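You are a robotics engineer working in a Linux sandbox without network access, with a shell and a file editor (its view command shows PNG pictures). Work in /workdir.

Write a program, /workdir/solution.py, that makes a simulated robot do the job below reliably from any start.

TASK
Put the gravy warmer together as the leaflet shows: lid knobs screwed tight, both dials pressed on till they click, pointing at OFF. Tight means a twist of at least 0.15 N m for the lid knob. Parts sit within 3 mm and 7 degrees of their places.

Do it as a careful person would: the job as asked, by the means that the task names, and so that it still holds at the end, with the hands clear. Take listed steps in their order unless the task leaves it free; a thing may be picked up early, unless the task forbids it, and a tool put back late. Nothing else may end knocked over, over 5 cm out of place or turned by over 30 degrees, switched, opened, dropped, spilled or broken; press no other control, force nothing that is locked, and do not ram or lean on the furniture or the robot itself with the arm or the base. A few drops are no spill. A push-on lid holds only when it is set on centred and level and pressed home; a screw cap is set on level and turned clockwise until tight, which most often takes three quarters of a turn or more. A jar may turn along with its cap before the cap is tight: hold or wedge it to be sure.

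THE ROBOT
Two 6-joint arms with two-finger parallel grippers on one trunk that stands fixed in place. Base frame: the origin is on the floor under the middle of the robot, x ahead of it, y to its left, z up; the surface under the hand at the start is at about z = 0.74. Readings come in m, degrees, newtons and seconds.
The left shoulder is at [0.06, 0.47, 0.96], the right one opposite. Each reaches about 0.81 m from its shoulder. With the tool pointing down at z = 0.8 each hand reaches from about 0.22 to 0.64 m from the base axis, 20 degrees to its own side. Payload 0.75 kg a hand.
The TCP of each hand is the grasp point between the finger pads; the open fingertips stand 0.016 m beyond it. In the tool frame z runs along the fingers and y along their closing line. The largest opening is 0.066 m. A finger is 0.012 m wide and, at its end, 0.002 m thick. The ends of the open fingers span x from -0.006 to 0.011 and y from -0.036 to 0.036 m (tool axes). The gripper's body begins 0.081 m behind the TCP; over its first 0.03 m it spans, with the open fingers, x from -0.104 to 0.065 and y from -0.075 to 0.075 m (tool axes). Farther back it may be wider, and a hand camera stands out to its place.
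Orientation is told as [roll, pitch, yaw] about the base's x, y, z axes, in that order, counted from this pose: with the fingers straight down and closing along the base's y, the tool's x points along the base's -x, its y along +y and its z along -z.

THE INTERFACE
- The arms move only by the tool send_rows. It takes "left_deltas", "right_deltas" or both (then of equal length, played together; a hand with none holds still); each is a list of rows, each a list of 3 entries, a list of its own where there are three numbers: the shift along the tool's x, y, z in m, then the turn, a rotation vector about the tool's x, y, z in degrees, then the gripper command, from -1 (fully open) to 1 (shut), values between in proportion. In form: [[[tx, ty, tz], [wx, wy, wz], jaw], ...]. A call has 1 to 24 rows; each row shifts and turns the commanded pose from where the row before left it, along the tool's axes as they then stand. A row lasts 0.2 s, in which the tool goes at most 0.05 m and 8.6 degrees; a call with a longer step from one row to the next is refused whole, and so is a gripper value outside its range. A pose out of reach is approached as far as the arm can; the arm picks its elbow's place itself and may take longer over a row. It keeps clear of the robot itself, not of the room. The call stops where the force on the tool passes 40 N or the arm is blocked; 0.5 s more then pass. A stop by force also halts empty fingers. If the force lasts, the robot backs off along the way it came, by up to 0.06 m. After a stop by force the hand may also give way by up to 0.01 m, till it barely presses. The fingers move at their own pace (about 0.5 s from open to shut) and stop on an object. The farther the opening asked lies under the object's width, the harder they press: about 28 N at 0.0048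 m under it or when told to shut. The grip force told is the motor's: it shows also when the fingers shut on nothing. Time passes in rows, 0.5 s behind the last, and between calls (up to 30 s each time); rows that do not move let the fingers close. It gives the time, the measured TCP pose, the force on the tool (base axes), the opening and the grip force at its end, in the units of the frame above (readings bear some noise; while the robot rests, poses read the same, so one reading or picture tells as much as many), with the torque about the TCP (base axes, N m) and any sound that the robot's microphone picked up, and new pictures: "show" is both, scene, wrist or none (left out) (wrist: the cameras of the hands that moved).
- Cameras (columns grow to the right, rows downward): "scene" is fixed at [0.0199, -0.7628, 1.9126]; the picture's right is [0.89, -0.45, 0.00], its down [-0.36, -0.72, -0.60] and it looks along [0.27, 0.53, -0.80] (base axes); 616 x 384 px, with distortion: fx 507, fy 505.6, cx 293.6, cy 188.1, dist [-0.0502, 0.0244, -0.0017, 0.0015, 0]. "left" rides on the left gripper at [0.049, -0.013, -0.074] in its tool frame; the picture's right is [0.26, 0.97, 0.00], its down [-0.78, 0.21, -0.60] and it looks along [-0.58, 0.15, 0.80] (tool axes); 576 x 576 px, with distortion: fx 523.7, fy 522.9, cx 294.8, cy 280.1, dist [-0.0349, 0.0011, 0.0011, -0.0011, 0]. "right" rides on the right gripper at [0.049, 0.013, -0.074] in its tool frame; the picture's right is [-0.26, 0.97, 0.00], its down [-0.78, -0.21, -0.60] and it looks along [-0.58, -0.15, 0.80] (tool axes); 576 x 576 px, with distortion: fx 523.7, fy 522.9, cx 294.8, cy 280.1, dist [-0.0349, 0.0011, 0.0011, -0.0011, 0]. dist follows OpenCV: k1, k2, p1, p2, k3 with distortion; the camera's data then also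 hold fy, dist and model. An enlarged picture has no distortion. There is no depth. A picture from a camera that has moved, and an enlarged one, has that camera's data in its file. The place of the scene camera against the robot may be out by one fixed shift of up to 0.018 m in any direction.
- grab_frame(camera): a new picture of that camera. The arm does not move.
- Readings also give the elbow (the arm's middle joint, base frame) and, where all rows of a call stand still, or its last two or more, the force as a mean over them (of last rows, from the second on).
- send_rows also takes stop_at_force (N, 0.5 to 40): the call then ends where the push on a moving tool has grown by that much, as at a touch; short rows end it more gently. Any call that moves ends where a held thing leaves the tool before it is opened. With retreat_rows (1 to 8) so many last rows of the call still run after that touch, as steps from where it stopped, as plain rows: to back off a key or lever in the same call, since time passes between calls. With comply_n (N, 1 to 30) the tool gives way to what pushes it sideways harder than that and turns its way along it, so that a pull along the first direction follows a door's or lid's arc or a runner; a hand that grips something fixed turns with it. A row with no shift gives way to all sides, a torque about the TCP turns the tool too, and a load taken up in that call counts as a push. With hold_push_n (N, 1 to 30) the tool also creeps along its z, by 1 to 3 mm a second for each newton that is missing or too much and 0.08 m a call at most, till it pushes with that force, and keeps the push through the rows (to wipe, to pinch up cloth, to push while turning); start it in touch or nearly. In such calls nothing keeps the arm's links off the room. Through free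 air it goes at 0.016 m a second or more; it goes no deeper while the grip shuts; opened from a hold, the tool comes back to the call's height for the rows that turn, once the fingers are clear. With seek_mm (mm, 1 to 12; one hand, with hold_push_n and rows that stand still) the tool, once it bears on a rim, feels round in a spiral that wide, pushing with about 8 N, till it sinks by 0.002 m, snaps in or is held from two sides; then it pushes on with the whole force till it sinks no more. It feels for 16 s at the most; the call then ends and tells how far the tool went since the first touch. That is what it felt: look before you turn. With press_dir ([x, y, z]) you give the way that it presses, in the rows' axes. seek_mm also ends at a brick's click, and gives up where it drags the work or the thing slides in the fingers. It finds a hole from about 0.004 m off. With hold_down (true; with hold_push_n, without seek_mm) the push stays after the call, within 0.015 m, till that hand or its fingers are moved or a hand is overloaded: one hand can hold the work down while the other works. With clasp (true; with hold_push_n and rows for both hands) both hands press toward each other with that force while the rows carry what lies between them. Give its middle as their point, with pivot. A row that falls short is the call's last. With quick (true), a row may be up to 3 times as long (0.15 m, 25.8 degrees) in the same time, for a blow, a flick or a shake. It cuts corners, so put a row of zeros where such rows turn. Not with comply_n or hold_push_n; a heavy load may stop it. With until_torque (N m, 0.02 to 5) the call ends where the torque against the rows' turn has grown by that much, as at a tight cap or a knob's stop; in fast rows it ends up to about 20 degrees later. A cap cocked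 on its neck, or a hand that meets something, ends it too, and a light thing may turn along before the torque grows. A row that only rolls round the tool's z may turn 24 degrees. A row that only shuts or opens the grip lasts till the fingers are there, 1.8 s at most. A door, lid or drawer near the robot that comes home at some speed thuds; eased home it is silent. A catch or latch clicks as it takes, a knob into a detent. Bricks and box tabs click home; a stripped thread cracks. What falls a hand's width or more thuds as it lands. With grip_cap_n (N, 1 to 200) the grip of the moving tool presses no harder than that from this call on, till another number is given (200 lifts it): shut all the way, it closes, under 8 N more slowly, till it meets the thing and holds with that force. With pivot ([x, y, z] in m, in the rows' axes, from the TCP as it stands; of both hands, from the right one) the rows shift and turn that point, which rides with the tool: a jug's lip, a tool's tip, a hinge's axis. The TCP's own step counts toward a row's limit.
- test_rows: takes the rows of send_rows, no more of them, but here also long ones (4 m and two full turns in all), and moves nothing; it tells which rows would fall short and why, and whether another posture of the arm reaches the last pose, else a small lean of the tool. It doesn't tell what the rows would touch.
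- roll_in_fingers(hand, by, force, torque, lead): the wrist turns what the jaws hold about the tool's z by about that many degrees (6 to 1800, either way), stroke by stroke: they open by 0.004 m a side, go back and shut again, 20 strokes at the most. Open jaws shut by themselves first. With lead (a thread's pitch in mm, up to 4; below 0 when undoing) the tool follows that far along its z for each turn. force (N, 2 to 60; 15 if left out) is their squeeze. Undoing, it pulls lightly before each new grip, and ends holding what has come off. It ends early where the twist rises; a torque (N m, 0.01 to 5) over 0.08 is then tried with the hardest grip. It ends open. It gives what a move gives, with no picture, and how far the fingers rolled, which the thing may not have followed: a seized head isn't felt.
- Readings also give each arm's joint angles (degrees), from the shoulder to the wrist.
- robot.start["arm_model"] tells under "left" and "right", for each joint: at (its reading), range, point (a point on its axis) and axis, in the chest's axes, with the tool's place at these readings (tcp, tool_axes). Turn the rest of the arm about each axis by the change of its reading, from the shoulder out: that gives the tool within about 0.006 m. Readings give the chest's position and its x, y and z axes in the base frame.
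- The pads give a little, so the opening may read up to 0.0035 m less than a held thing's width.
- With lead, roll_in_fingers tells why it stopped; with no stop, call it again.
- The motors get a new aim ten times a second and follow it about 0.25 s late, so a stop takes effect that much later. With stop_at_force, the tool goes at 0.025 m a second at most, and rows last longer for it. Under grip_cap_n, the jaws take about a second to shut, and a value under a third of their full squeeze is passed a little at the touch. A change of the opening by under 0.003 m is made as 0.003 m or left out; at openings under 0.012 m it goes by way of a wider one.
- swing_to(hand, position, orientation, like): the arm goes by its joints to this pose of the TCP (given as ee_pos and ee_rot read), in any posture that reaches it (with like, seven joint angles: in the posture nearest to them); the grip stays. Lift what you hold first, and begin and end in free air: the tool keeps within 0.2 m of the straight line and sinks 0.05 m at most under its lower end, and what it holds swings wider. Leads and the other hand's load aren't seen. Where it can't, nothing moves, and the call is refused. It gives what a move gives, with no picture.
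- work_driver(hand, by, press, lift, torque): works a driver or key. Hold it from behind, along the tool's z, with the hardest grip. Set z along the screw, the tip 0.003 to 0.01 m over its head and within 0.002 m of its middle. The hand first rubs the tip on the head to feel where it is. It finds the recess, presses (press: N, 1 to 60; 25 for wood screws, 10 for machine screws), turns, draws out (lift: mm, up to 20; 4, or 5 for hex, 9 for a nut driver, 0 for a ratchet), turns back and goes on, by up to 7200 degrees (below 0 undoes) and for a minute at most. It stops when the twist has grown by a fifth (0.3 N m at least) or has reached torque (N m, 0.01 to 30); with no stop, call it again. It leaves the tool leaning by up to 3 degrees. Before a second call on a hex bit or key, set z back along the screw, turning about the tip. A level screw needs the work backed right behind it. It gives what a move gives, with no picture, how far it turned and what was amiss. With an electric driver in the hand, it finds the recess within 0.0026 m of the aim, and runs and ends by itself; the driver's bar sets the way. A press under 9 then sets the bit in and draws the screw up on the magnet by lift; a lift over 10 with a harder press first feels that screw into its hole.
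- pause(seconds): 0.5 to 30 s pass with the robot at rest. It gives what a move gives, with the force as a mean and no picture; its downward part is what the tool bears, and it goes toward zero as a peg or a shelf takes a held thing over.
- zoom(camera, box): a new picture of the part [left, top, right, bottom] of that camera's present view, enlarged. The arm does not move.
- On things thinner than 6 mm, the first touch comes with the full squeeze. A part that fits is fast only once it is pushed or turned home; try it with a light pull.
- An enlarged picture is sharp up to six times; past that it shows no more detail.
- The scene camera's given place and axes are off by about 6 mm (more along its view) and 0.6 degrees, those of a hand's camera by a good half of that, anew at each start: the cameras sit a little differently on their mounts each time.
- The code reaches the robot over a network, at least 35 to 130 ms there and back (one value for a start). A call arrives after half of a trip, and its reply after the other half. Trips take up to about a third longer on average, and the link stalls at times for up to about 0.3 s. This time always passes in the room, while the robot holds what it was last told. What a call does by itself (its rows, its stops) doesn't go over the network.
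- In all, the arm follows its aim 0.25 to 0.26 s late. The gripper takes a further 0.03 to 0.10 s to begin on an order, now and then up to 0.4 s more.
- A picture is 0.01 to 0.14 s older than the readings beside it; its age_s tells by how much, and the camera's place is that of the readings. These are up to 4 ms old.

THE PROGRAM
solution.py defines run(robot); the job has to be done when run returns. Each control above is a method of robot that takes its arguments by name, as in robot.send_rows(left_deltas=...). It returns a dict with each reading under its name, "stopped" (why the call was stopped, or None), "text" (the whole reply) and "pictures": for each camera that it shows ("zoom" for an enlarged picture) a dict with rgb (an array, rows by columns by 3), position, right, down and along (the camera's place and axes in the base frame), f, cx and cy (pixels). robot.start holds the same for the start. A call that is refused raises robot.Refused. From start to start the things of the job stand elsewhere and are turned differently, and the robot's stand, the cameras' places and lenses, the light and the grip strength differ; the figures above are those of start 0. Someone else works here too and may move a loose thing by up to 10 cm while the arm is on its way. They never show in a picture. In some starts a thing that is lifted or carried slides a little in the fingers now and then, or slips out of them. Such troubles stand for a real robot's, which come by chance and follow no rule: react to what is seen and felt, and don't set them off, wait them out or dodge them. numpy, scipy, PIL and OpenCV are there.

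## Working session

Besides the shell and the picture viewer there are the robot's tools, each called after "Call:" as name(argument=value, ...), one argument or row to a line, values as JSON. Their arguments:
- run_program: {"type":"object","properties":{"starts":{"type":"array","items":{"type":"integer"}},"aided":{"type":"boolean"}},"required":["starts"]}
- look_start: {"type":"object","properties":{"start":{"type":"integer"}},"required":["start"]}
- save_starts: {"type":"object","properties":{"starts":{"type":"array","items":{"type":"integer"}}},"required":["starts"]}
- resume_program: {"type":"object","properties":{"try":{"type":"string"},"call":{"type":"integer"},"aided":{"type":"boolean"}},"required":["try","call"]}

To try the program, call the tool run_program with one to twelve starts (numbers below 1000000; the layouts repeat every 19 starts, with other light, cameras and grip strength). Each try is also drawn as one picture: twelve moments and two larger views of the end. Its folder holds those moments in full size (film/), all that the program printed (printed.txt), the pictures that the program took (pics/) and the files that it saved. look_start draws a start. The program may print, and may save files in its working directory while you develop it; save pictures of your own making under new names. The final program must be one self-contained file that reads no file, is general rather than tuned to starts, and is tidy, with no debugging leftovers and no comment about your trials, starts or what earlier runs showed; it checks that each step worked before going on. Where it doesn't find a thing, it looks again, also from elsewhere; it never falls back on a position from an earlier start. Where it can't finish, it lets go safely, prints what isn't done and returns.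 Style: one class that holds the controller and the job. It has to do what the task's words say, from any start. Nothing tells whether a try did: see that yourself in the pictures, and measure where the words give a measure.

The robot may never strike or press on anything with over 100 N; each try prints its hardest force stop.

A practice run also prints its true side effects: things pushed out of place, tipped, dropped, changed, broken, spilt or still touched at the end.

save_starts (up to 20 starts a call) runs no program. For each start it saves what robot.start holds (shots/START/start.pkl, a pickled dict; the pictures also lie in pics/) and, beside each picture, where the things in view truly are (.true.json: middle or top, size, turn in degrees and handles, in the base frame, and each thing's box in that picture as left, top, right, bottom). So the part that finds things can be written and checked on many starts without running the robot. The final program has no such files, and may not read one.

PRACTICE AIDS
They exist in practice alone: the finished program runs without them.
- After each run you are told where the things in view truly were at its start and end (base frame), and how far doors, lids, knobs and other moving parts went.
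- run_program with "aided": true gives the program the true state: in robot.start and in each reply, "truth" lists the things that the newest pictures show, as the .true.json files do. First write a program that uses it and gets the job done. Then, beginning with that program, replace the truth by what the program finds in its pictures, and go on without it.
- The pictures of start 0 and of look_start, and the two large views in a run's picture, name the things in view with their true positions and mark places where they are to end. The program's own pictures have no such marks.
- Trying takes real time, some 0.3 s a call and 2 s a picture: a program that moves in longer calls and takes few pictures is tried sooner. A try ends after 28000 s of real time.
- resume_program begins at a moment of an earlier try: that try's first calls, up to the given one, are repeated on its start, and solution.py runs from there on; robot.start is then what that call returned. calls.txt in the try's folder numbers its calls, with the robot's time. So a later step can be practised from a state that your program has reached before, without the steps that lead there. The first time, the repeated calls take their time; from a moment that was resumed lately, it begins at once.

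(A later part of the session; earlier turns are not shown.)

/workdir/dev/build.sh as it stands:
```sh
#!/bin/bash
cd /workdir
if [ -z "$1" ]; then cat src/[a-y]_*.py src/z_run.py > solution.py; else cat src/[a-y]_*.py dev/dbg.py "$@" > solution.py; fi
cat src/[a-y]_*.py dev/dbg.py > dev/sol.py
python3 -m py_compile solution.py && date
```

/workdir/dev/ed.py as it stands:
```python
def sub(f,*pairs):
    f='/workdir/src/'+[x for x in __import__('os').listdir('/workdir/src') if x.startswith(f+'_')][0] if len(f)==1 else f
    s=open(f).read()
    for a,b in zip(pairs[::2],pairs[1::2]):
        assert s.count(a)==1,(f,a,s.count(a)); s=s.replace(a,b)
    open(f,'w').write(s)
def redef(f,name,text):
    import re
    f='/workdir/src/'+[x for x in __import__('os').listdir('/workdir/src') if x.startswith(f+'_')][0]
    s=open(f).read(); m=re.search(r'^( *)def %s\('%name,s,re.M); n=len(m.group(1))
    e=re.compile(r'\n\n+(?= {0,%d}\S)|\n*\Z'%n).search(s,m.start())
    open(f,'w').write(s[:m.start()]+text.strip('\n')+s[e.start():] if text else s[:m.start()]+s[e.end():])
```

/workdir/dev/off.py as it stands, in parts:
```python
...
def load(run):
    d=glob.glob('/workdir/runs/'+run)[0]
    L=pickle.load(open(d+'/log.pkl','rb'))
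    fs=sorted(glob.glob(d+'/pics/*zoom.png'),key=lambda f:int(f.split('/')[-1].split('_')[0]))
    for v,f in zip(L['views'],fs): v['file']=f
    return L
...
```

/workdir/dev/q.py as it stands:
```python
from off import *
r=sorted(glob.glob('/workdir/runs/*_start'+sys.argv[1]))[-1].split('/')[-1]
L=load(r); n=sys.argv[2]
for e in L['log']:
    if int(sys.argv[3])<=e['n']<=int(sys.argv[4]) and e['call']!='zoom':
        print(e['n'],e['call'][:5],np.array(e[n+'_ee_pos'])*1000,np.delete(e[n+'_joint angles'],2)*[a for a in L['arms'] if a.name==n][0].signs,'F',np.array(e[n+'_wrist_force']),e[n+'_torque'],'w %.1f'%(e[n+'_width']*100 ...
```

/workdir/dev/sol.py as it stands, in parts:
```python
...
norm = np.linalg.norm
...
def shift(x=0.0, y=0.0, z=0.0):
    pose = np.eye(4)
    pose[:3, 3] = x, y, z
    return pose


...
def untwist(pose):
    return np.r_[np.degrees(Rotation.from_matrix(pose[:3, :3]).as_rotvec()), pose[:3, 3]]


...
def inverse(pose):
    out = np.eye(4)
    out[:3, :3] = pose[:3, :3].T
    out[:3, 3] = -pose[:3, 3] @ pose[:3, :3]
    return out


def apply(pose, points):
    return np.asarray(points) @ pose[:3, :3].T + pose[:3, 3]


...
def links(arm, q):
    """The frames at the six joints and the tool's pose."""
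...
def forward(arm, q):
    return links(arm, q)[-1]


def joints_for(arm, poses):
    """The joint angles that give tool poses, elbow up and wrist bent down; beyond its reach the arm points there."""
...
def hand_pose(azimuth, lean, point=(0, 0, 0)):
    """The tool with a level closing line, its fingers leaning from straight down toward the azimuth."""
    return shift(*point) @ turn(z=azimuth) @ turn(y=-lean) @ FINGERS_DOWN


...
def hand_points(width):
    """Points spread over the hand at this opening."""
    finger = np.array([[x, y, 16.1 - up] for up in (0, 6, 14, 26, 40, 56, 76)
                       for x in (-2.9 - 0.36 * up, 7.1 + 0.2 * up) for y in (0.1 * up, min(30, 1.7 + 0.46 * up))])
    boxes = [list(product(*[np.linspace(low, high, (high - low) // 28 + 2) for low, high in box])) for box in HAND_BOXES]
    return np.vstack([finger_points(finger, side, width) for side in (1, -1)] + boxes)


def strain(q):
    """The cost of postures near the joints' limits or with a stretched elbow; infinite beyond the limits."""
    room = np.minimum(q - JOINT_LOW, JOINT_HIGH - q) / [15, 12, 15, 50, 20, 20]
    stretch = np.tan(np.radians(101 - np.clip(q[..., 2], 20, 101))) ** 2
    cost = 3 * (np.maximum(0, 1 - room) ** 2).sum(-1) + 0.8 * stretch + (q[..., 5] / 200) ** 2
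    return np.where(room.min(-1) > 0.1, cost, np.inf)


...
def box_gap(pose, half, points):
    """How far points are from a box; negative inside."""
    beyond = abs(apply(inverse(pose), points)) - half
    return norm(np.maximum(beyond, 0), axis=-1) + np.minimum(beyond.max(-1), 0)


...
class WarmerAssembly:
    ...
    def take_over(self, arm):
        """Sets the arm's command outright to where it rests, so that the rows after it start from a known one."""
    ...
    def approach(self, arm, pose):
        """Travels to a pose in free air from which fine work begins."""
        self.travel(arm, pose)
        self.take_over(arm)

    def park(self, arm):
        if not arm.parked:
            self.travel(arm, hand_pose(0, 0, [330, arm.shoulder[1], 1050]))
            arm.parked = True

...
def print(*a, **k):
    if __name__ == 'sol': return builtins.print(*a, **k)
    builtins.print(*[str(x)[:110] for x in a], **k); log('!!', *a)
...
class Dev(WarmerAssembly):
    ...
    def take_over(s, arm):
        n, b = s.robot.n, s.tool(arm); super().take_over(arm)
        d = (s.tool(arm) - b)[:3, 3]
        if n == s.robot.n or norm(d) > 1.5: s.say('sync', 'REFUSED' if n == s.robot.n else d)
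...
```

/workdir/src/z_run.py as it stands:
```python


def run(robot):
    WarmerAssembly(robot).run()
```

```bash
cd /workdir && grep -n -E "stance|orbit.*push 1|!!|screw_down|offsets" runs/020_start117/log.txt | sed -E 's/\[ +/[/g; s/ +/ /g' | cut -c1-130 | tail -60
```

```text
423:573 orbit 90..0 push 10 twist 0.23 [3. -0.6 0.3] dr [-0.9 2.4] F [-8. -15. 12.] e51
427:581 orbit 90..0 push 10 twist 0.22 [1.9 -1.1 1. ] dr [-2.5 2.3] F [-7. -14. 13.] e51
431:590 orbit 90..0 push 10 twist 0.28 [2.1 -0.8 1.6] dr [-3.3 3.5] F [-6. -12. 13.] e51
435:598 orbit 90..0 push 10 twist 0.25 [0.9 -0.9 -1.6] dr [-3.5 3.5] F [-7. -14. 11.] e52
439:607 orbit 90..0 push 10 twist 0.24 [1. -0.4 0.1] dr [-3.5 3.5] F [-6. -14. 12.] e52
447:620 offsets [2.8 0.6] [2.4 -1.1]
454:633 orbit 90..0 push 10 twist 0.26 [-0.3 -1.2 -1.6] dr [-1.4 1.5] F [-9. -14. 12.] e52
458:641 orbit 90..0 push 10 twist 0.26 [-0.5 -1.7 -1.7] dr [-2.1 1.9] F [-9. -14. 10.] e53
462:649 orbit 90..0 push 10 twist 0.22 [0.5 -1.1 -2.5] dr [-0.6 3.1] F [-10. -16. 12.] e52
466:657 orbit 90..0 push 10 twist 0.28 [-0.6 0.1 -2.8] dr [-0.7 3.1] F [-10. -15. 10.] e52
470:666 orbit 90..0 push 10 twist 0.22 [0. -0.2 -2.2] dr [-0.7 2.6] F [-9. -14. 10.] e52
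474:675 orbit 90..0 push 10 twist 0.17 [0.1 -1.6 -2.9] dr [-0.9 1.5] F [-9. -14. 10.] e52
478:683 orbit 90..0 push 10 twist 0.54 [-0.7 1.4 -3. ] dr [-1. 2.] F [-8. -12. 10.] e52
482:692 orbit 70..0 push 14 twist 0.55 [-0.6 -0.7 -2.8] dr [0.3 -1.3] F [-7. -12. 14.] e52
486:700 orbit 70..0 push 14 twist 0.53 [0.9 -1.8 -3.9] dr [1.3 -2.1] F [-8. -12. 13.] e52
493:713 offsets [2.6 0.2] [1.9 1.8]
495:713 offsets [2.6 0.2] [1.9 1.8]
523:758 offsets [0.5 -0. ] [-1. 0.]
524:758 offsets [0.5 -0. ] [-1. 0.]
525:758 offsets [0.5 -0. ] [-1. 0.]
559:802 > screw_down knob1 t=1212
560:802 stance left lean -5 160.0 460.0
562:802 offsets [-0.7 -0. ] [0.2 2.4]
570:818 orbit 460..160 push 10 twist 0.08 [-1.1 -0.2 -1.9] dr [-0.8 -2.8] F [5. -5. 4.] e70
574:831 orbit 460..160 push 10 twist 0.06 [-0.7 -0.8 -0.5] dr [-0.8 -3.5] F [9. -11. 7.] e70
578:844 orbit 460..160 push 10 twist 0.14 [-0.6 -0.8 -0.1] dr [-0.2 -3.5] F [8. -12. 7.] e70
582:858 orbit 460..160 push 10 twist 0.14 [-2.2 -1. 0.3] dr [-1.8 -3.5] F [7. -11. 7.] e70
586:874 orbit 460..160 push 10 twist 0.16 [-2.8 -1.7 -1.6] dr [-1.8 -3.5] F [1. -4. 1.] e70
590:891 orbit 460..160 push 10 twist 0.12 [1.3 -0.3 -1.6] dr [1.4 -3.5] F [9. -12. 3.] e70
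594:906 orbit 460..160 push 10 twist 0.19 [-2.4 -0.4 -0.8] dr [-1.5 -3.5] F [4. -9. 4.] e70
598:925 orbit 460..160 push 14 twist 0.19 [-2.8 -1.2 -3.9] dr [-2.1 -3.5] F [6. -9. 5.] e70
602:942 orbit 460..160 push 14 twist 0.25 [-1.8 0.5 -2.8] dr [0.4 -3.5] F [7. -12. 8.] e70
610:956 offsets [0.4 1. ] [0.2 3.2]
617:972 orbit 460..160 push 14 twist 0.26 [-3.7 -1. -5.7] dr [-0. -2.8] F [8. -12. 6.] e71
621:987 orbit 460..160 push 14 twist 0.24 [-1.1 -0.6 -4.2] dr [2.8 -3.5] F [7. -10. 6.] e71
625:1001 orbit 460..160 push 14 twist 0.21 [-4.2 0.9 -4.8] dr [3.4 -3.5] F [3. -10. 5.] e71
629:1024 orbit 460..160 push 14 twist 0.27 [-6.7 2.1 -7. ] dr [1.5 -3.5] F [5. -10. 5.] e72
631:!! Trying again: the left hand does not get to its place.
641:1054 > screw_down knob1 t=1854
643:1054 offsets [0.4 0.9] [0. 3.5]
650:1070 orbit 460..160 push 14 twist 0.34 [-2.5 -2.9 -5.4] dr [0.3 -2.8] F [10. -15. 8.] e71
654:1079 orbit 230..160 push 14 twist 0.26 [1.4 2.6 -1.6] dr [2.9 1.1] F [8. -11. 10.] e71
658:1094 orbit 460..160 push 14 twist 0.20 [-0.7 -0.2 -5. ] dr [1.9 -3. ] F [6. -10. 7.] e71
662:1107 orbit 460..160 push 14 twist 0.22 [-2.5 -0.4 -4.7] dr [1.8 -3.5] F [7. -11. 6.] e71
666:1124 orbit 460..160 push 14 twist 0.17 [-4. 0.8 -5.6] dr [1.9 -3.5] F [-1. -2. 4.] e71
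671:!! Trying again: the left arm was stopped: stopped in row 8 (left hand): the held thing left the tool; the commanded pose is n
681:1155 > screw_down knob1 t=2093
682:!! Trying again: the knob does not get tight.
692:1166 > screw_down knob1 t=2103
693:!! Trying again: the knob does not get tight.
703:1177 > screw_down knob1 t=2113
704:!! Trying again: the knob does not get tight.
714:1188 > screw_down knob1 t=2123
715:!! Trying again: the knob does not get tight.
725:1199 > screw_down knob1 t=2133
726:!! Trying again: the knob does not get tight.
736:1210 > screw_down knob1 t=2143
737:!! Trying again: the knob does not get tight.
738:!! Stopped: the knob could not be fitted.
740:!! Not done: the knob on the cream side is loose.
```

```bash
cd /workdir; ls runs/020_start117; ls runs | tr '\n' ' '
```

```text
calls.txt
film
film.png
log.pkl
log.txt
pics
printed.txt
solution.py
002_start4 003_start4 004_start4 005_start12 005_start4 005_start9 006_start11 007_start1 007_start5 008_start1 008_start13 010_start11 010_start16 011_start1 011_start11 012_start30 012_start5 013_start30 013_start5 014_start5 015_start57 015_start59 015_start60 015_start61 015_start63 015_start64 015_start65 015_start66 015_start67 015_start70 015_start74 015_start75 016_start100 016_start101 016_start102 016_start103 016_start104 016_start105 016_start106 016_start95 016_start96 016_start97 016_start98 016_start99 017_start100 018_start0 019_start0 020_start116 020_start117 020_start121 020_start122 020_start123 020_start124 020_start127 020_start129 020_start130 020_start132 
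```

```bash
cd /workdir && for s in 116 123 124 129 132; do echo == $s; grep -E "stance|orbit.*push 1[04]|!!" runs/020_start$s/log.txt | awk '/stance/{printf "\n%s\n",$0} /orbit/{printf "%s ",$7} /!!/{printf "!"}' | tail -7; echo; done; grep -h "held thing" runs/020_start117/log.txt | head -1
```

```text
== 116

195   stance left lean 40 280.0 370.0
!!!
675   stance left lean 55 290.0 350.0
0.45 0.42 0.39 0.40 0.33 0.37 0.39 0.38 0.38 0.41 0.39 0.45 0.43 0.36 0.34 0.45 0.35 0.40 0.38 0.37 0.39 0.44 0.43 0.58 0.69 0.69 
1035   stance right lean 35 350.0 470.0
0.26 0.24 0.23 0.27 0.27 0.28 0.17 0.25 0.27 0.25 0.21 0.49 0.54 0.56 !
== 123

141   stance left lean 0 180.0 470.0
!
573   stance left lean -15 160.0 460.0
0.11 0.13 0.16 0.20 0.15 0.28 0.28 0.18 0.22 0.30 0.36 0.30 0.32 0.24 0.22 0.33 0.14 0.27 !!!!!!!!!!
== 124

277   stance right lean -15 270.0 550.0

589   stance right lean -5 260.0 550.0
0.04 0.09 0.10 0.02 0.24 0.33 0.31 0.29 
821   stance left lean 35 250.0 370.0
0.25 0.22 0.21 0.24 0.29 0.33 0.24 0.31 0.22 0.25 0.32 0.61 0.64 0.54 !
== 129

213   stance left lean 40 280.0 360.0

546   stance right lean 45 0.0 80.0
0.24 0.29 0.18 0.32 0.18 0.24 0.26 0.27 0.26 0.27 0.28 0.27 0.21 0.30 0.23 0.24 0.30 0.62 0.54 0.54 
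904   stance right lean 35 350.0 470.0
0.24 0.22 0.23 0.20 0.23 0.21 0.22 0.24 0.25 0.26 0.30 0.49 0.54 0.55 !
== 132

113   stance left lean 35 270.0 380.0
!!
620   stance left lean 50 280.0 350.0
0.29 0.28 0.28 0.28 0.28 0.28 0.32 0.32 0.30 0.31 0.27 0.29 0.26 0.19 0.27 0.26 0.29 0.24 0.32 0.33 0.56 0.55 0.54 
929   stance right lean 35 340.0 480.0
0.19 0.18 0.13 0.18 0.13 -0.04 0.12 0.24 0.02 0.40 0.69 0.57 !
   #1143 STOPPED stopped in row 8 (left hand): the held thing left the tool; the commanded pose is now the measured one
```

```bash
cd /workdir && cat > dev/yreach.py <<'EOF'
def run(robot):
    j = Dev(robot)
    for arm in j.arms:
        j.take_over(arm); arm.parked = False; j.park(arm)
    rng = np.random.default_rng(1); out = []
    for arm in j.arms:
        j.approach(arm, hand_pose(-40 * arm.side, 0, [400, 200 * arm.side, 1000]))
        cases = [np.array([75, 53, 86, -102, 72, 138.]) * [-arm.side, 1, 1, -arm.side, 1, -arm.side]]
        while len(cases) < 350:
            t = hand_pose(rng.uniform(-180, 180), rng.uniform(-60, 110), [rng.uniform(230, 600), arm.side * rng.uniform(-150, 520), rng.uniform(760, 950)])
            q = joints_for(arm, t)
            if np.isfinite(strain(q)): cases.append(q)
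        for i, q in enumerate(cases):
            poses = [forward(arm, x) for x in np.linspace(arm.command, q, 21)]
            rows = [[(s[3:] / 1000).tolist(), s[:3].tolist(), -1] for s in (untwist(inverse(a) @ b) for a, b in zip(poses, poses[1:]))]
            try: r = robot.test_rows(**{arm.name + '_deltas': rows}); t = r['text']
            except robot.Refused as e: t = 'REFUSED ' + str(e); r = {}
            if i == 0: builtins.print(list(r), t[:600])
            out.append((arm.name, arm.command, q, t))
    pickle.dump((out, j.arms), open('reach.pkl', 'wb'))
EOF
dev/build.sh dev/yreach.py
```

```text
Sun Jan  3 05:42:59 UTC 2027
```

Call:
run_program(
  starts=[122],
  aided=true,
)

```text
start 122: the program ran to its end; ended at 97 s after 709 calls; force stops 0; side effects: none; picture: runs/021_start122/film.png
truly, at the start (base frame, m): gravy warmer middle [0.542, -0.052, 0.786], turned -89.0 degrees; red crock middle [0.546, 0.238, 0.79], turned -82.0 degrees; crock lid middle [0.335, 0.192, 0.772], turned -56.0 degrees; knob collar middle [0.531, 0.353, 0.757], turned -82.0 degrees; cream crock middle [0.555, -0.297, 0.79], turned -90.0 degrees; crock lid middle [0.402, -0.297, 0.772], turned -90.0 degrees; knob collar middle [0.416, -0.517, 0.745], turned 107.0 degrees; lid knob middle [0.456, 0.343, 0.765], turned -82.0 degrees; heat dial middle [0.282, 0.353, 0.755], turned -92.0 degrees; lid knob middle [0.522, -0.503, 0.753], turned -128.0 degrees; heat dial middle [0.467, -0.425, 0.761], turned -76.0 degrees; right crock board middle [0.48, -0.335, 0.746], turned -90.0 degrees; left crock board middle [0.467, 0.266, 0.746], turned -82.0 degrees
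truly, at the end (base frame, m): gravy warmer middle [0.542, -0.052, 0.786], turned -89.0 degrees; red crock middle [0.546, 0.238, 0.79], turned -82.0 degrees; crock lid middle [0.335, 0.192, 0.772], turned -56.0 degrees; cream crock middle [0.555, -0.297, 0.79], turned -90.0 degrees; crock lid middle [0.402, -0.297, 0.772], turned -90.0 degrees; knob collar middle [0.416, -0.517, 0.745], turned 107.0 degrees; heat dial middle [0.282, 0.353, 0.755], turned -92.0 degrees; heat dial middle [0.467, -0.425, 0.761], turned -76.0 degrees; right crock board middle [0.48, -0.335, 0.746], turned -90.0 degrees; left crock board middle [0.467, 0.266, 0.746], turned -82.0 degrees; warmer leaflet middle [0.776, -0.022, 0.873], turned -88.0 degrees
['stopped', 'text', 'every row is in reach', 'truth', 'pictures'] every row is in reach
['stopped', 'text', 'every row is in reach', 'truth', 'pictures'] every row is in reach
```

```bash
cd /workdir/dev && cat > r1.py <<'EOF'
from off import *
import collections,re
out,arms=pickle.load(open('/workdir/runs/021_start122/reach.pkl','rb'))
print(collections.Counter(re.sub(r'[\d.]+','N',t)[:200] for *_,t in out).most_common(8))
for n,c,q,t in out:
    if 'every row' not in t:
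        a=[a for a in arms if a.name==n][0]; L=links(a,q)
        print(n[0],q.round(),L[-1][:3,3].round(),'wrist',L[4][:3,3].round(),t[:60])
EOF
python3 r1.py | head -50; cd ..; grep -n -B6 -m2 "out of reach" runs/020_start122/log.txt | cut -c1-160;  grep -n -B6 -m1 "out of reach" runs/020_start127/log.txt | cut -c1-160
```

```text
[('every row is in reach', 686), ("right hand would fall short: row N, N, N (row N: the arm would meet the robot's body; short by N m and N degrees; no clear posture reaches the last pose from here; it does with the tool turned by [-N,", 4), ("left hand would fall short: row N (row N: the arm would meet the robot's body; short by N m and N degrees; no clear posture reaches the last pose from here; it does with the tool turned by [N, N, -N] ", 1), ("left hand would fall short: row N, N (row N: the arm would meet the robot's body; short by N m and N degrees; no clear posture reaches the last pose from here; it does with the tool turned by [-N, N, ", 1), ("left hand would fall short: row N, N (row N: the arm would meet the robot's body; short by N m and N degrees; no clear posture reaches the last pose from here; it does with the tool turned by [N, N, N", 1), ("left hand would fall short: row N (row N: the arm would meet the robot's body; short by N m and N degrees; no clear posture reaches the last pose from here; it does with the tool turned by [-N, N, -N]", 1), ("right hand would fall short: row N, N, N, N (row N: the arm would meet the robot's body; short by N m and N degrees; no clear posture reaches the last pose from here; it does with the tool turned by [", 1), ("right hand would fall short: row N (row N: the arm would meet the robot's body; short by N m and N degrees; no clear posture reaches the last pose from here; it does with the tool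 turned by [N, N, -N]", 1)]
l [-61.  25. 117.  -3.  36.  53.] [236. 144. 769.] wrist [239. 152. 968.] left hand would fall short: row 20 (row 20: the arm would me
l [ -84.   65.   61.   78.   67. -120.] [305. -88. 786.] wrist [121. -68. 862.] left hand would fall short: row 19, 20 (row 19: the arm woul
l [-71.  35. 107.  34.  62.  37.] [266. 172. 771.] wrist [190.  85. 934.] left hand would fall short: row 19, 20 (row 19: the arm woul
l [-61.  21. 123.   0.  25.  -1.] [245. 140. 779.] wrist [226. 173. 975.] left hand would fall short: row 20 (row 20: the arm would me
r [ 77.  27. 130. -75.  60. -26.] [ 289. -212.  811.] wrist [ 128. -172.  922.] right hand would fall short: row 17, 18, 19, 20 (row 17: the
r [ 78.  50.  97. -88.  89. 146.] [346. -91. 852.] wrist [151. -47. 859.] right hand would fall short: row 20 (row 20: the arm would m
r [ 75.  47.  96. -39.  83. -27.] [ 267. -185.  771.] wrist [177. -47. 883.] right hand would fall short: row 18, 19, 20 (row 18: the arm
r [ 82.  54.  59. -48.  60. -87.] [268. 106. 823.] wrist [134.  78. 968.] right hand would fall short: row 20 (row 20: the arm would m
r [ 73.  29. 123. -50.  68. -27.] [ 275. -255.  805.] wrist [ 162. -146.  928.] right hand would fall short: row 18, 19, 20 (row 18: the arm
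r [ 79.  32. 118. -42.  57. 147.] [ 231. -191.  765.] wrist [ 132. -117.  922.] right hand would fall short: row 18, 19, 20 (row 18: the arm
r [ 67.  24. 117. -24.  63. -31.] [ 242. -224.  802.] wrist [ 201. -133.  975.] right hand would fall short: row 20 (row 20: the arm would m
r [ 81.  44.  91. -79.  55. -54.] [300.  21. 816.] wrist [132. -12. 919.] right hand would fall short: row 18, 19, 20 (row 18: the arm
r [ 81.  49. 103. -78. 101. 153.] [ 303. -151.  860.] wrist [121. -70. 844.] right hand would fall short: row 19, 20 (row 19: the arm wou
r [ 78.  49. 108. -96.  62. 154.] [322. -76. 760.] wrist [139. -93. 839.] right hand would fall short: row 18, 19, 20 (row 18: the arm
57-72  > inspect left t=102
58-75   learn True 0.90/237 [ 0.1  0.1  0.  -0.1]
59-75  > examine left dial0 t=118
60-77   m dial 0.90/172  d [-3.4  0.9 -0.5] tilt 88.7 [300.8 346.7 754.3] off 2.5 True T [-10.1   6.2   0.5] 89 -92.0
61-77  > pick left dial0 t=122
62-83   m dial 0.77/133  d [-3.5  1.6 -0.2] tilt 88.3 [297.3 348.2 754.1] off 3.0 False T [-6.6  4.6  0.7] 89 -92.0
63:!! Trying again: the left arm was stopped: out of reach.
--
68-90  > inspect left t=143
69-93   learn True 0.88/239 [-0.1  0.   0.   0. ]
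70-93  > examine left dial0 t=151
71-95   m dial 0.90/175  d [ 3.4 -1.5  0.2] tilt 88.7 [300.7 346.7 754.3] off 2.5 True T [-10.    6.1   0.5] 89 -92.0
72-95  > pick left dial0 t=155
73-101   m dial 0.78/133  d [-3.6  1.8 -0.2] tilt 88.2 [297.1 348.5 754.1] off 3.0 False T [-6.4  4.4  0.6] 89 -92.0
74:!! Trying again: the left arm was stopped: out of reach.
80-107   m dial 0.61/160 FAIL d [0. 0. 0.] tilt 0.9 w [ 74.7 -71.    9.6] off -169.4 False T [-1.   0.1  0.6] 1 80.0
81-108   m dial 0.60/159 FAIL d [0. 0. 0.] tilt 0.9 w [ 74.7 -71.    9.6] off -169.4 False T [-1.   0.1  0.6] 1 80.0
82-!! Trying again: the dial does not show in the fingers.
83-108 > recover t=193
84-111  > put_down right t=198
85-114   m dial 0.81/159  d [-0.   0.   0.1] tilt 1.1 w [ -6.  -68.1  41.4] off -168.8 False T [-0.8  0.1  0.8] 1 80.0
86:!! Trying again: the right arm was stopped: out of reach.
```

```bash
cd /workdir/dev && python3 q.py 020_start122 left 80 86 2>/dev/null || (sed -i "s#r=sorted(glob.glob('/workdir/runs/\*_start'+sys.argv\[1\]))\[-1\].split('/')\[-1\]#r=sys.argv[1] if 'start' in sys.argv[1] else sorted(glob.glob('/workdir/runs/*_start'+sys.argv[1]))[-1].split('/')[-1]#" q.py; python3 q.py 020_start122 left 80 86); cat > r2.py <<'EOF'
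from off import *
out,arms=pickle.load(open('/workdir/runs/021_start122/reach.pkl','rb'))
print(sorted([round(q[2]) for n,c,q,t in out])[-30:])
P=hand_points(66); bad=np.array(['every' not in t for *_,t in out]); pts=[];fa=[]
for n,c,q,t in out:
    a=[a for a in arms if a.name==n][0]; L=links(a,q)
    pts.append(apply(L[-1],P)); fa.append(np.linspace(L[4][:3,3],L[2][:3,3],6))
pts=np.array(pts); fa=np.array(fa); res=[]
for hx in range(40,160,10):
  for hy in range(60,300,20):
    for r in (0,20,30,45):
      g=np.minimum(box_gap(shift(z=500),np.array([hx,hy,900.]),pts).min(1),box_gap(shift(z=500),np.array([hx,hy,900.]),fa).min(1)-r)
      res.append(((g[~bad]<g[bad].max()).sum(),hx,hy,r,round(g[bad].max())))
print(sorted(res)[:12])
EOF
python3 r2.py
```

```text
80 send_ [277.8 354.2 831.8] [-47.9   1.5 143.4  37.3  44.   82.4] F [ 1.2 -0.7  5.2] [0.2, 0.08, 0.17] w 49.9  
81 send_ [276.9 343.3 824.8] [-51.1   2.4 145.4  44.   40.1  99.5] F [ 1.3 -1.1  4.2] [0.12, 0.01, 0.14] w 49.9  
82 swing [277.2 342.5 824.9] [-51.3   2.4 145.4  44.4  40.   99.1] F [ 0.8 -0.5 -2.1] [-0.18, 0.02, -0.04] w 49.9  
84 send_ [283.4 347.6 790.3] [-49.3  10.2 146.7  55.4  32.9  88.2] F [ 0.6 -3.1  5.2] [0.22, -0.02, 0.14] w 49.9  
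85 swing [283.3 347.6 790.1] [-49.3  10.2 146.7  55.6  32.9  87.8] F [ 0.4  0.7 -2.7] [-0.22, 0.11, -0.04] w 49.9  
86 send_ [283.  347.5 790.3] [-49.4  10.2 146.7  55.5  33.   87.8] F [-0.8  2.8 -1.7] [-0.16, 0.06, -0.03] w 49.9  
[139, 140, 140, 140, 141, 141, 141, 141, 141, 141, 142, 142, 142, 143, 143, 143, 143, 144, 144, 146, 146, 146, 146, 147, 147, 147, 147, 148, 148, 148]
[(np.int64(34), 140, 160, 0, 20), (np.int64(34), 150, 160, 0, 10), (np.int64(35), 90, 160, 0, 70), (np.int64(35), 100, 160, 0, 60), (np.int64(35), 110, 160, 0, 50), (np.int64(35), 120, 160, 0, 40), (np.int64(35), 130, 160, 0, 30), (np.int64(35), 150, 180, 0, 10), (np.int64(36), 40, 140, 0, 121), (np.int64(36), 80, 160, 0, 80), (np.int64(36), 100, 140, 0, 62), (np.int64(36), 110, 140, 0, 53)]
```

```bash
cd /workdir/dev && cat >> r2.py <<'EOF'
a=arms[0]; q=np.array([-49.3,10.2,146.7,55.4,32.9,88.2]); L=links(a,q); p=apply(L[-1],P); print(a.shoulder,L[4][:3,3],p[p[:,0].argmin()])
d=lambda p,a:norm((p-a.shoulder)[:,:2],axis=1).min()
print(d(p,a), np.sort([d(p,[a for a in arms if a.name==o[0]][0]) for p,o in zip(pts,out)])[:20])
print([ (np.round(norm(links([a for a in arms if a.name==o[0]][0],o[2])[4][:3,3]-[a for a in arms if a.name==o[0]][0].shoulder)),o[2].round()) for o in out if o[2][2]>146])
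s=pickle.load(open(glob.glob('/workdir/shots/*/start.pkl')[0],'rb')); print(s['arm_model']['left']['range'])
EOF
python3 r2.py | tail -4
```

```text
[ 60. 470. 960.] [209.6 296.  968.8] [139.  309.5 859.9]
139.88427308306044 [104.1 111.2 112.8 125.8 132.1 136.9 138.1 140.7 142.4 142.5 142.6 142.7 143.5 144.2 146.3 146.4 147.7 152.4 153.7 154.1]
[(np.float64(230.0), array([ 37.,   9., 147., -54.,  41., 141.])), (np.float64(230.0), array([  7.,  -6., 147., -56.,  61., -46.])), (np.float64(226.0), array([-34., -20., 148.,  11.,  36., 151.])), (np.float64(227.0), array([ 26.,  19., 147., -71.,  38., 158.])), (np.float64(231.0), array([-14.,  15., 146., -95.,  27., 145.])), (np.float64(223.0), array([  18.,   25.,  148., -133.,   40.,   -7.])), (np.float64(224.0), array([-26.,  -2., 148.,  -2.,  37., -31.])), (np.float64(227.0), array([  5., -22., 147.,  -3.,  54.,  72.]))]
[[-175.0, 175.0], [-104.0, 70.0], [0.0, 0.0], [2.0, 178.0], [-175.0, 175.0], [-105.0, 126.0], [-175.0, 175.0]]
```

```bash
cd /workdir && python3 - <<'EOF'
import sys; sys.path.insert(0,'dev')
from ed import *
sub('dev/yreach.py',"rng.uniform(230, 600), arm.side * rng.uniform(-150, 520), rng.uniform(760, 950)","rng.uniform(200, 420), arm.side * rng.uniform(-150, 620), rng.uniform(760, 1000)",
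"if np.isfinite(strain(q)):","if np.isfinite(strain(q)) and apply(t, hand_points(66))[:, 0].min() < 190 and apply(t, hand_points(66))[:, 2].min() > 740:","< 350","< 700")
EOF
dev/build.sh dev/yreach.py
```

```text
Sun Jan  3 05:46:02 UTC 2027
```

Call:
run_program(
  starts=[122],
  aided=true,
)

```text
start 122: the program ran to its end; ended at 178 s after 1409 calls; force stops 0; side effects: none; picture: runs/022_start122/film.png
truly, at the start (base frame, m): gravy warmer middle [0.542, -0.052, 0.786], turned -89.0 degrees; red crock middle [0.546, 0.238, 0.79], turned -82.0 degrees; crock lid middle [0.335, 0.192, 0.772], turned -56.0 degrees; knob collar middle [0.531, 0.353, 0.757], turned -82.0 degrees; cream crock middle [0.555, -0.297, 0.79], turned -90.0 degrees; crock lid middle [0.402, -0.297, 0.772], turned -90.0 degrees; knob collar middle [0.416, -0.517, 0.745], turned 107.0 degrees; lid knob middle [0.456, 0.343, 0.765], turned -82.0 degrees; heat dial middle [0.282, 0.353, 0.755], turned -92.0 degrees; lid knob middle [0.522, -0.503, 0.753], turned -128.0 degrees; heat dial middle [0.467, -0.425, 0.761], turned -76.0 degrees; right crock board middle [0.48, -0.335, 0.746], turned -90.0 degrees; left crock board middle [0.467, 0.266, 0.746], turned -82.0 degrees
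truly, at the end (base frame, m): gravy warmer middle [0.542, -0.052, 0.786], turned -89.0 degrees; red crock middle [0.546, 0.238, 0.79], turned -82.0 degrees; crock lid middle [0.335, 0.192, 0.772], turned -56.0 degrees; cream crock middle [0.555, -0.297, 0.79], turned -90.0 degrees; crock lid middle [0.402, -0.297, 0.772], turned -90.0 degrees; knob collar middle [0.416, -0.517, 0.745], turned 107.0 degrees; heat dial middle [0.282, 0.353, 0.755], turned -92.0 degrees; heat dial middle [0.467, -0.425, 0.761], turned -76.0 degrees; right crock board middle [0.48, -0.335, 0.746], turned -90.0 degrees; left crock board middle [0.467, 0.266, 0.746], turned -82.0 degrees; warmer leaflet middle [0.776, -0.022, 0.873], turned -88.0 degrees
['stopped', 'text', 'every row is in reach', 'truth', 'pictures'] every row is in reach
['stopped', 'text', 'every row is in reach', 'truth', 'pictures'] every row is in reach
```

```bash
cd /workdir/dev && cat > r3.py <<'EOF'
from off import *
import collections,re
out,arms=pickle.load(open('/workdir/runs/022_start122/reach.pkl','rb')); out+=pickle.load(open('/workdir/runs/021_start122/reach.pkl','rb'))[0]
print(collections.Counter((re.findall(r'\(row \d+: ([^;]*)',t) or [t[:20]])[0] for *_,t in out))
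out=[o for o in out if 'every' in o[3] or '20 (' in o[3]]
P=hand_points(66); bad=np.array(['every' not in t for *_,t in out]); pts=[];fa=[]
im=np.full((1400,1500,3),255,np.uint8)
for n,c,q,t in out:
    a=[a for a in arms if a.name==n][0]; L=links(a,q)
    pts.append(apply(L[-1],P)); fa.append(np.linspace(L[4][:3,3],L[2][:3,3],6))
pts=np.array(pts); fa=np.array(fa)
ok=pts[~bad].reshape(-1,3)
print('   y:',list(range(0,640,40)))
for z in range(760,1160,40):
    print(z,[int(ok[(abs(abs(ok[:,1])-y-20)<20)&(abs(ok[:,2]-z-20)<20),0].min(initial=999)) for y in range(0,640,40)])
res=[]
for hx in range(60,160,20):
  for hy in range(100,360,20):
   for hx2 in range(20,hx+1,20):
    for top in (850,900,950,1000):
      g=np.minimum(box_gap(np.eye(4),np.array([hx,hy,1500.]),pts[:,::2]).min(1),box_gap(np.eye(4),np.array([hx2,520.,top]),pts[:,::2]).min(1))
      th=np.percentile(g[bad],98); res.append((int((g[~bad]<th).sum()),hx,hy,hx2,top,round(th)))
print(bad.sum(),len(bad),sorted(res)[:12])
EOF
python3 r3.py
```

```text
Counter({'every row is in reac': 1921, "the arm would meet the robot's body": 179})
   y: [0, 40, 80, 120, 160, 200, 240, 280, 320, 360, 400, 440, 480, 520, 560, 600]
760 [178, 183, 195, 180, 192, 187, 195, 192, 175, 167, 181, 207, 179, 197, 193, 183]
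800 [107, 87, 121, 133, 122, 122, 165, 177, 173, 166, 179, 200, 183, 182, 175, 170]
840 [34, 44, 50, 31, 23, 19, 84, 132, 150, 136, 166, 167, 168, 172, 146, 108]
880 [16, 22, 33, 1, -2, -6, 36, 85, 132, 137, 152, 166, 163, 152, 142, 96]
920 [-24, -17, 18, 4, -2, -3, 23, 73, 112, 134, 148, 155, 153, 137, 120, 105]
960 [-23, -16, 12, 10, 2, 15, 47, 67, 89, 90, 128, 143, 143, 105, 89, 91]
1000 [-20, -13, -10, 8, 16, 25, 32, 29, 92, 92, 87, 112, 131, 89, 83, 81]
1040 [10, 9, 2, 28, 29, 47, 36, 37, 63, 84, 93, 108, 125, 129, 120, 81]
1080 [32, 40, 31, 34, 9, 18, 36, 28, 55, 101, 123, 142, 128, 131, 126, 88]
1120 [49, 41, 38, 32, 38, 37, 38, 47, 52, 104, 122, 144, 122, 116, 106, 100]
179 2100 [(547, 140, 100, 140, 850, 32), (548, 120, 100, 120, 850, 51), (571, 100, 100, 100, 850, 71), (575, 120, 100, 120, 900, 47), (576, 120, 120, 120, 850, 51), (578, 140, 120, 140, 850, 32), (588, 80, 100, 80, 850, 91), (589, 140, 100, 140, 900, 31), (593, 100, 100, 100, 900, 67), (594, 120, 120, 120, 900, 47), (601, 60, 100, 60, 850, 110), (602, 100, 120, 100, 850, 71)]
```

```bash
cd /workdir/dev && sed -i '/^print(.   y/,$d' r3.py && cat >> r3.py <<'EOF'
from scipy.spatial import cKDTree
allp=np.concatenate([pts,fa],1); allp[...,1]*=np.array([1 if o[0]=='left' else -1 for o in out])[:,None]
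tree=cKDTree(allp[~bad].reshape(-1,3))
import re
k=0
for o,p in zip([o for o,b in zip(out,bad) if b],allp[bad]):
    if 'row 20 (' in o[3] and k<36:
        d=tree.query(p)[0]; k+=1
        print(o[0][0],(o[2]*([1]*6 if o[0]=='left' else [-1,1,1,-1,1,-1])).round(),p[d.argmax()].round(),round(d.max()),'tip',p[0].round(),re.findall(r'short by (\S+)',o[3])[0])
EOF
python3 r3.py
```

```text
Counter({'every row is in reac': 1921, "the arm would meet the robot's body": 179})
l [ -72.   56.   51.   -7.   63. -147.] [ 195. -118.  788.] 28 tip [ 197. -109.  786.] 0.004
l [-75.  39.  87.  48.  64.  64.] [181.  34. 820.] 8 tip [331.  15. 815.] 0.005
l [-74.  40.  73.  -1.  61.  10.] [171. -41. 814.] 11 tip [239. -43. 815.] 0.017
l [ 54.  20. 145. -46.  45. 161.] [157. 575. 807.] 31 tip [283. 559. 759.] 0.018
l [-34.  16. 144.  10.  40.  10.] [191. 370. 748.] 18 tip [245. 410. 748.] 0.015
l [-55.   7. 145.  23.  27. -97.] [146. 289. 846.] 15 tip [222. 324. 772.] 0.005
l [ -66.   42.   98.   20.   78. -160.] [173. 149. 795.] 16 tip [224. 214. 753.] 0.01
l [-74.  48.  77.  39.  74.  55.] [162. -16. 825.] 12 tip [334.  28. 780.] 0.015
l [ -87.   35.  130.  104.   84. -165.] [ 36. 143. 852.] 28 tip [292. 155. 878.] 0.008
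l [ -74.   39.  113.   33.  101. -165.] [169. 222. 797.] 27 tip [194. 320. 845.] 0.005
l [ -75.   51.   96.  140.   61. -159.] [123.  42. 823.] 14 tip [354. -68. 847.] 0.014
l [ -73.   51.   97.  130.   84. -155.] [154.  32. 811.] 19 tip [393.  14. 906.] 0.006
l [ -74.   49.  104.   78.   97. -153.] [127.  98. 815.] 26 tip [342. 218. 852.] 0.011
l [ -79.   38.   97.   44.   65. -131.] [160.  72. 808.] 19 tip [257. 124. 786.] 0.01
l [-75.  41.  81.  12.  45. -37.] [204. -73. 781.] 11 tip [258. -33. 784.] 0.013
l [-74.  50.  74.  28.  78.  44.] [165. -36. 799.] 20 tip [304.  44. 756.] 0.015
l [ -80.   60.   72.   57.  106. -141.] [ 98. -33. 829.] 21 tip [276. 139. 813.] 0.012
l [-70.  29.  97.   2.  48. 166.] [196.  20. 800.] 11 tip [196.  20. 800.] 0.003
l [-79.  50.  67.  63.  74.  68.] [167. -29. 845.] 8 tip [346. -66. 860.] 0.007
l [-68.  31.  96.   3.  70.   8.] [181. 109. 799.] 14 tip [247. 124. 799.] 0.013
l [-54.   1. 139.  -1.  43. 165.] [176. 246. 811.] 16 tip [177. 247. 811.] 0.01
l [-78.  37.  95.  33.  45.  87.] [113.  59. 812.] 21 tip [236. -15. 763.] 0.018
l [-47.   4. 142.  -4.  31.  48.] [167. 301. 844.] 12 tip [260. 273. 789.] 0.007
l [-80.  39.  87.  32.  40. -70.] [140. -88. 847.] 12 tip [248. -27. 790.] 0.019
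l [ -82.   34.  103.   66.   63. -130.] [ 69.  85. 946.] 11 tip [289.  99. 831.] 0.004
l [ -90.   17.  143.   90.   56. -156.] [ 27. 269. 937.] 23 tip [248. 215. 837.] 0.012
l [-76.  10. 144.  87.  46.  35.] [128. 257. 833.] 27 tip [275. 179. 834.] 0.019
l [-70.  42.  84.  -1.  55. 145.] [252.  39. 751.] 17 tip [205. -11. 751.] 0.006
l [-59.  26. 110. -45.  36. -85.] [173.  55. 804.] 15 tip [180.  58. 794.] 0.012
l [ -67.   35.   97.    6.   52. -130.] [214. 103. 761.] 16 tip [217.  99. 755.] 0.004
l [ -81.   50.   91.  113.   47. -142.] [ 266. -123.  793.] 18 tip [315. -71. 801.] 0.036
r [ -68.   38.  100.   21.   94. -163.] [201. 250. 814.] 12 tip [269. 245. 814.] 0.007
r [ -84.   47.   87.   69.   63. -127.] [161. -33. 803.] 24 tip [294. -41. 799.] 0.008
r [-74.  54.  56.   2.  67. -36.] [ 207. -112.  783.] 21 tip [ 209. -103.  769.] 0.015
r [-76.  60.  54.  32. 103.  41.] [ 216. -100.  812.] 11 tip [250.  79. 794.] 0.004
r [ -82.   52.   93.  116.   86. -148.] [ 89.   0. 816.] 30 tip [314. -63. 898.] 0.029
```

View /workdir/runs/020_start127/film.png

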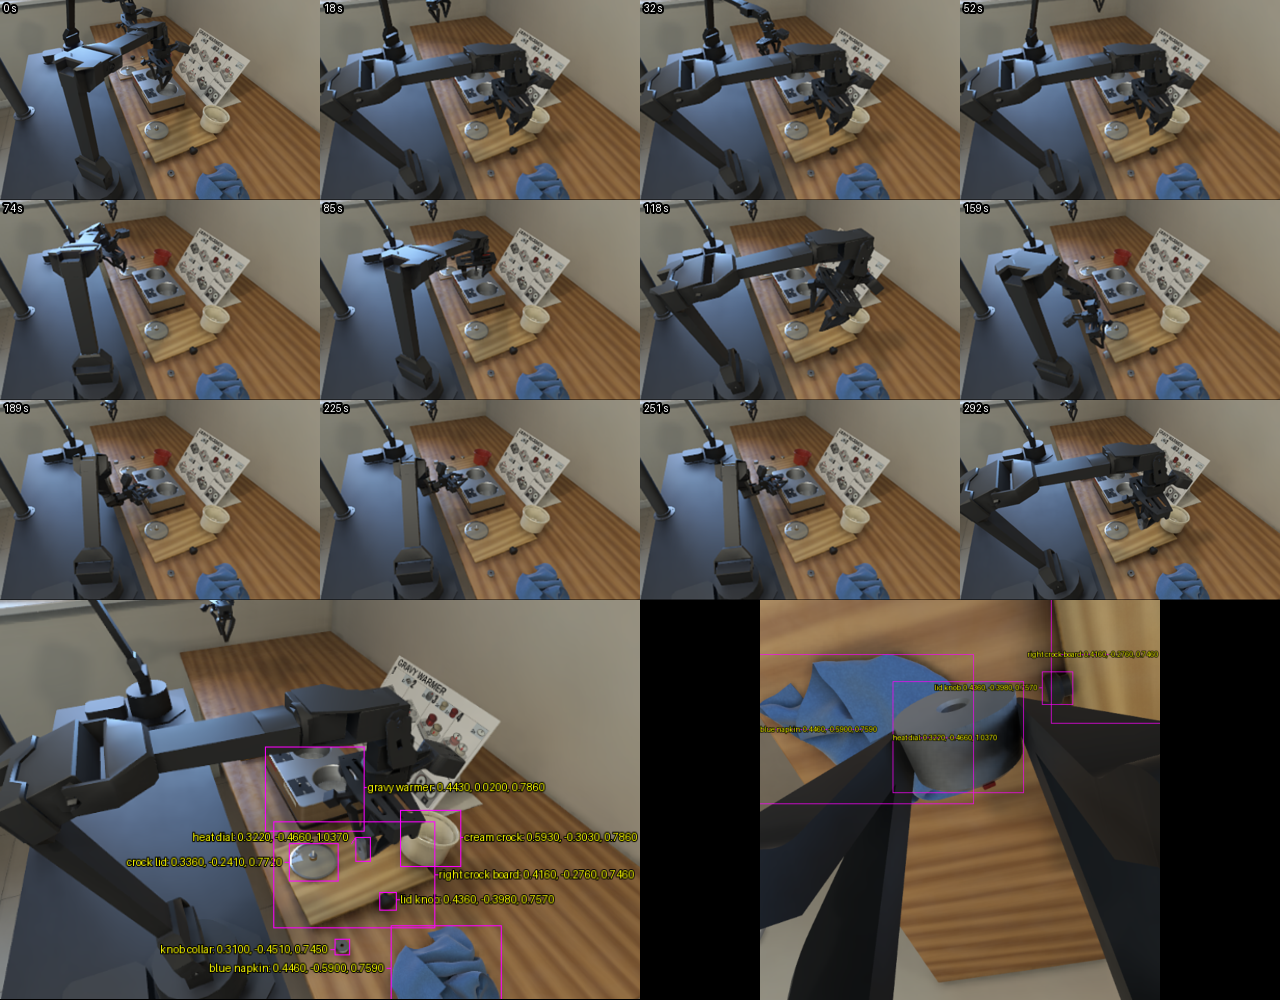

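```bash
cd /workdir/dev && sed -i '/^from scipy.spatial import cKD/,$d' r3.py && cat >> r3.py <<'EOF'
res=[]
for hx in range(110,200,10):
    for top in range(760,880,10):
      for r in (20,35,50):
        g=np.minimum(box_gap(np.eye(4),np.array([hx,900.,top]),pts).min(1),box_gap(np.eye(4),np.array([hx,900.,top]),fa).min(1)-r)
        th=np.percentile(g[bad],99); res.append((int((g[~bad]<th).sum()),hx,top,r,round(th),round(g[bad].max())))
print(bad.sum(),len(bad),sorted(res)[:12])
_,hx,top,r,th,_=min(res)
G=box_gap(np.eye(4),np.array([hx,900.,top]),pts); 
for i in np.argsort(-G.min(1)*bad)[:14]: print(G[i].min().round(),P[G[i].argmin()],pts[i][G[i].argmin()])
EOF
python3 r3.py
```

```text
Counter({'every row is in reac': 1921, "the arm would meet the robot's body": 179})
179 2100 [(37, 180, 820, 20, 7, 15), (38, 180, 820, 35, 7, 15), (41, 190, 830, 20, -3, 4), (42, 190, 830, 35, -3, 4), (45, 170, 820, 20, 13, 21), (48, 180, 820, 50, 7, 15), (49, 170, 820, 35, 13, 21), (52, 160, 810, 20, 26, 35), (52, 190, 830, 50, -3, 4), (53, 170, 810, 20, 19, 29), (53, 170, 810, 35, 19, 29), (54, 170, 820, 50, 13, 21)]
15.0 [-104.  -25. -103.] [185.9 -27.1 834. ]
7.0 [ -2.9 -33.   16.1] [179.1  78.5 827.3]
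7.0 [ 66.    9.3 -72. ] [179.8  67.1 826.5]
6.0 [  32.  -36. -178.] [163.1 -86.4 826.1]
5.0 [ 66. -28. -72.] [ 149.1 -143.6  825.3]
5.0 [ 66.  28. -72.] [138.9 235.  825.1]
5.0 [-12.3  46.7  -9.9] [178.   22.7 825. ]
5.0 [ 18.3  60.5 -39.9] [183.3 338.3 823.4]
5.0 [ 15.1 -53.1 -23.9] [ 181.1 -100.1  824.5]
3.0 [  32.  -36. -126.] [ 183.  -162.4  821.4]
3.0 [-104.  -25.  -81.] [ 137.6 -203.6  823.3]
3.0 [-17.3 -53.1 -23.9] [183.   36.8 817.3]
3.0 [ 66. -28. -72.] [ 173.  -200.1  822.6]
2.0 [ 15.1 -53.1 -23.9] [ 179.6 -208.7  822.5]
```

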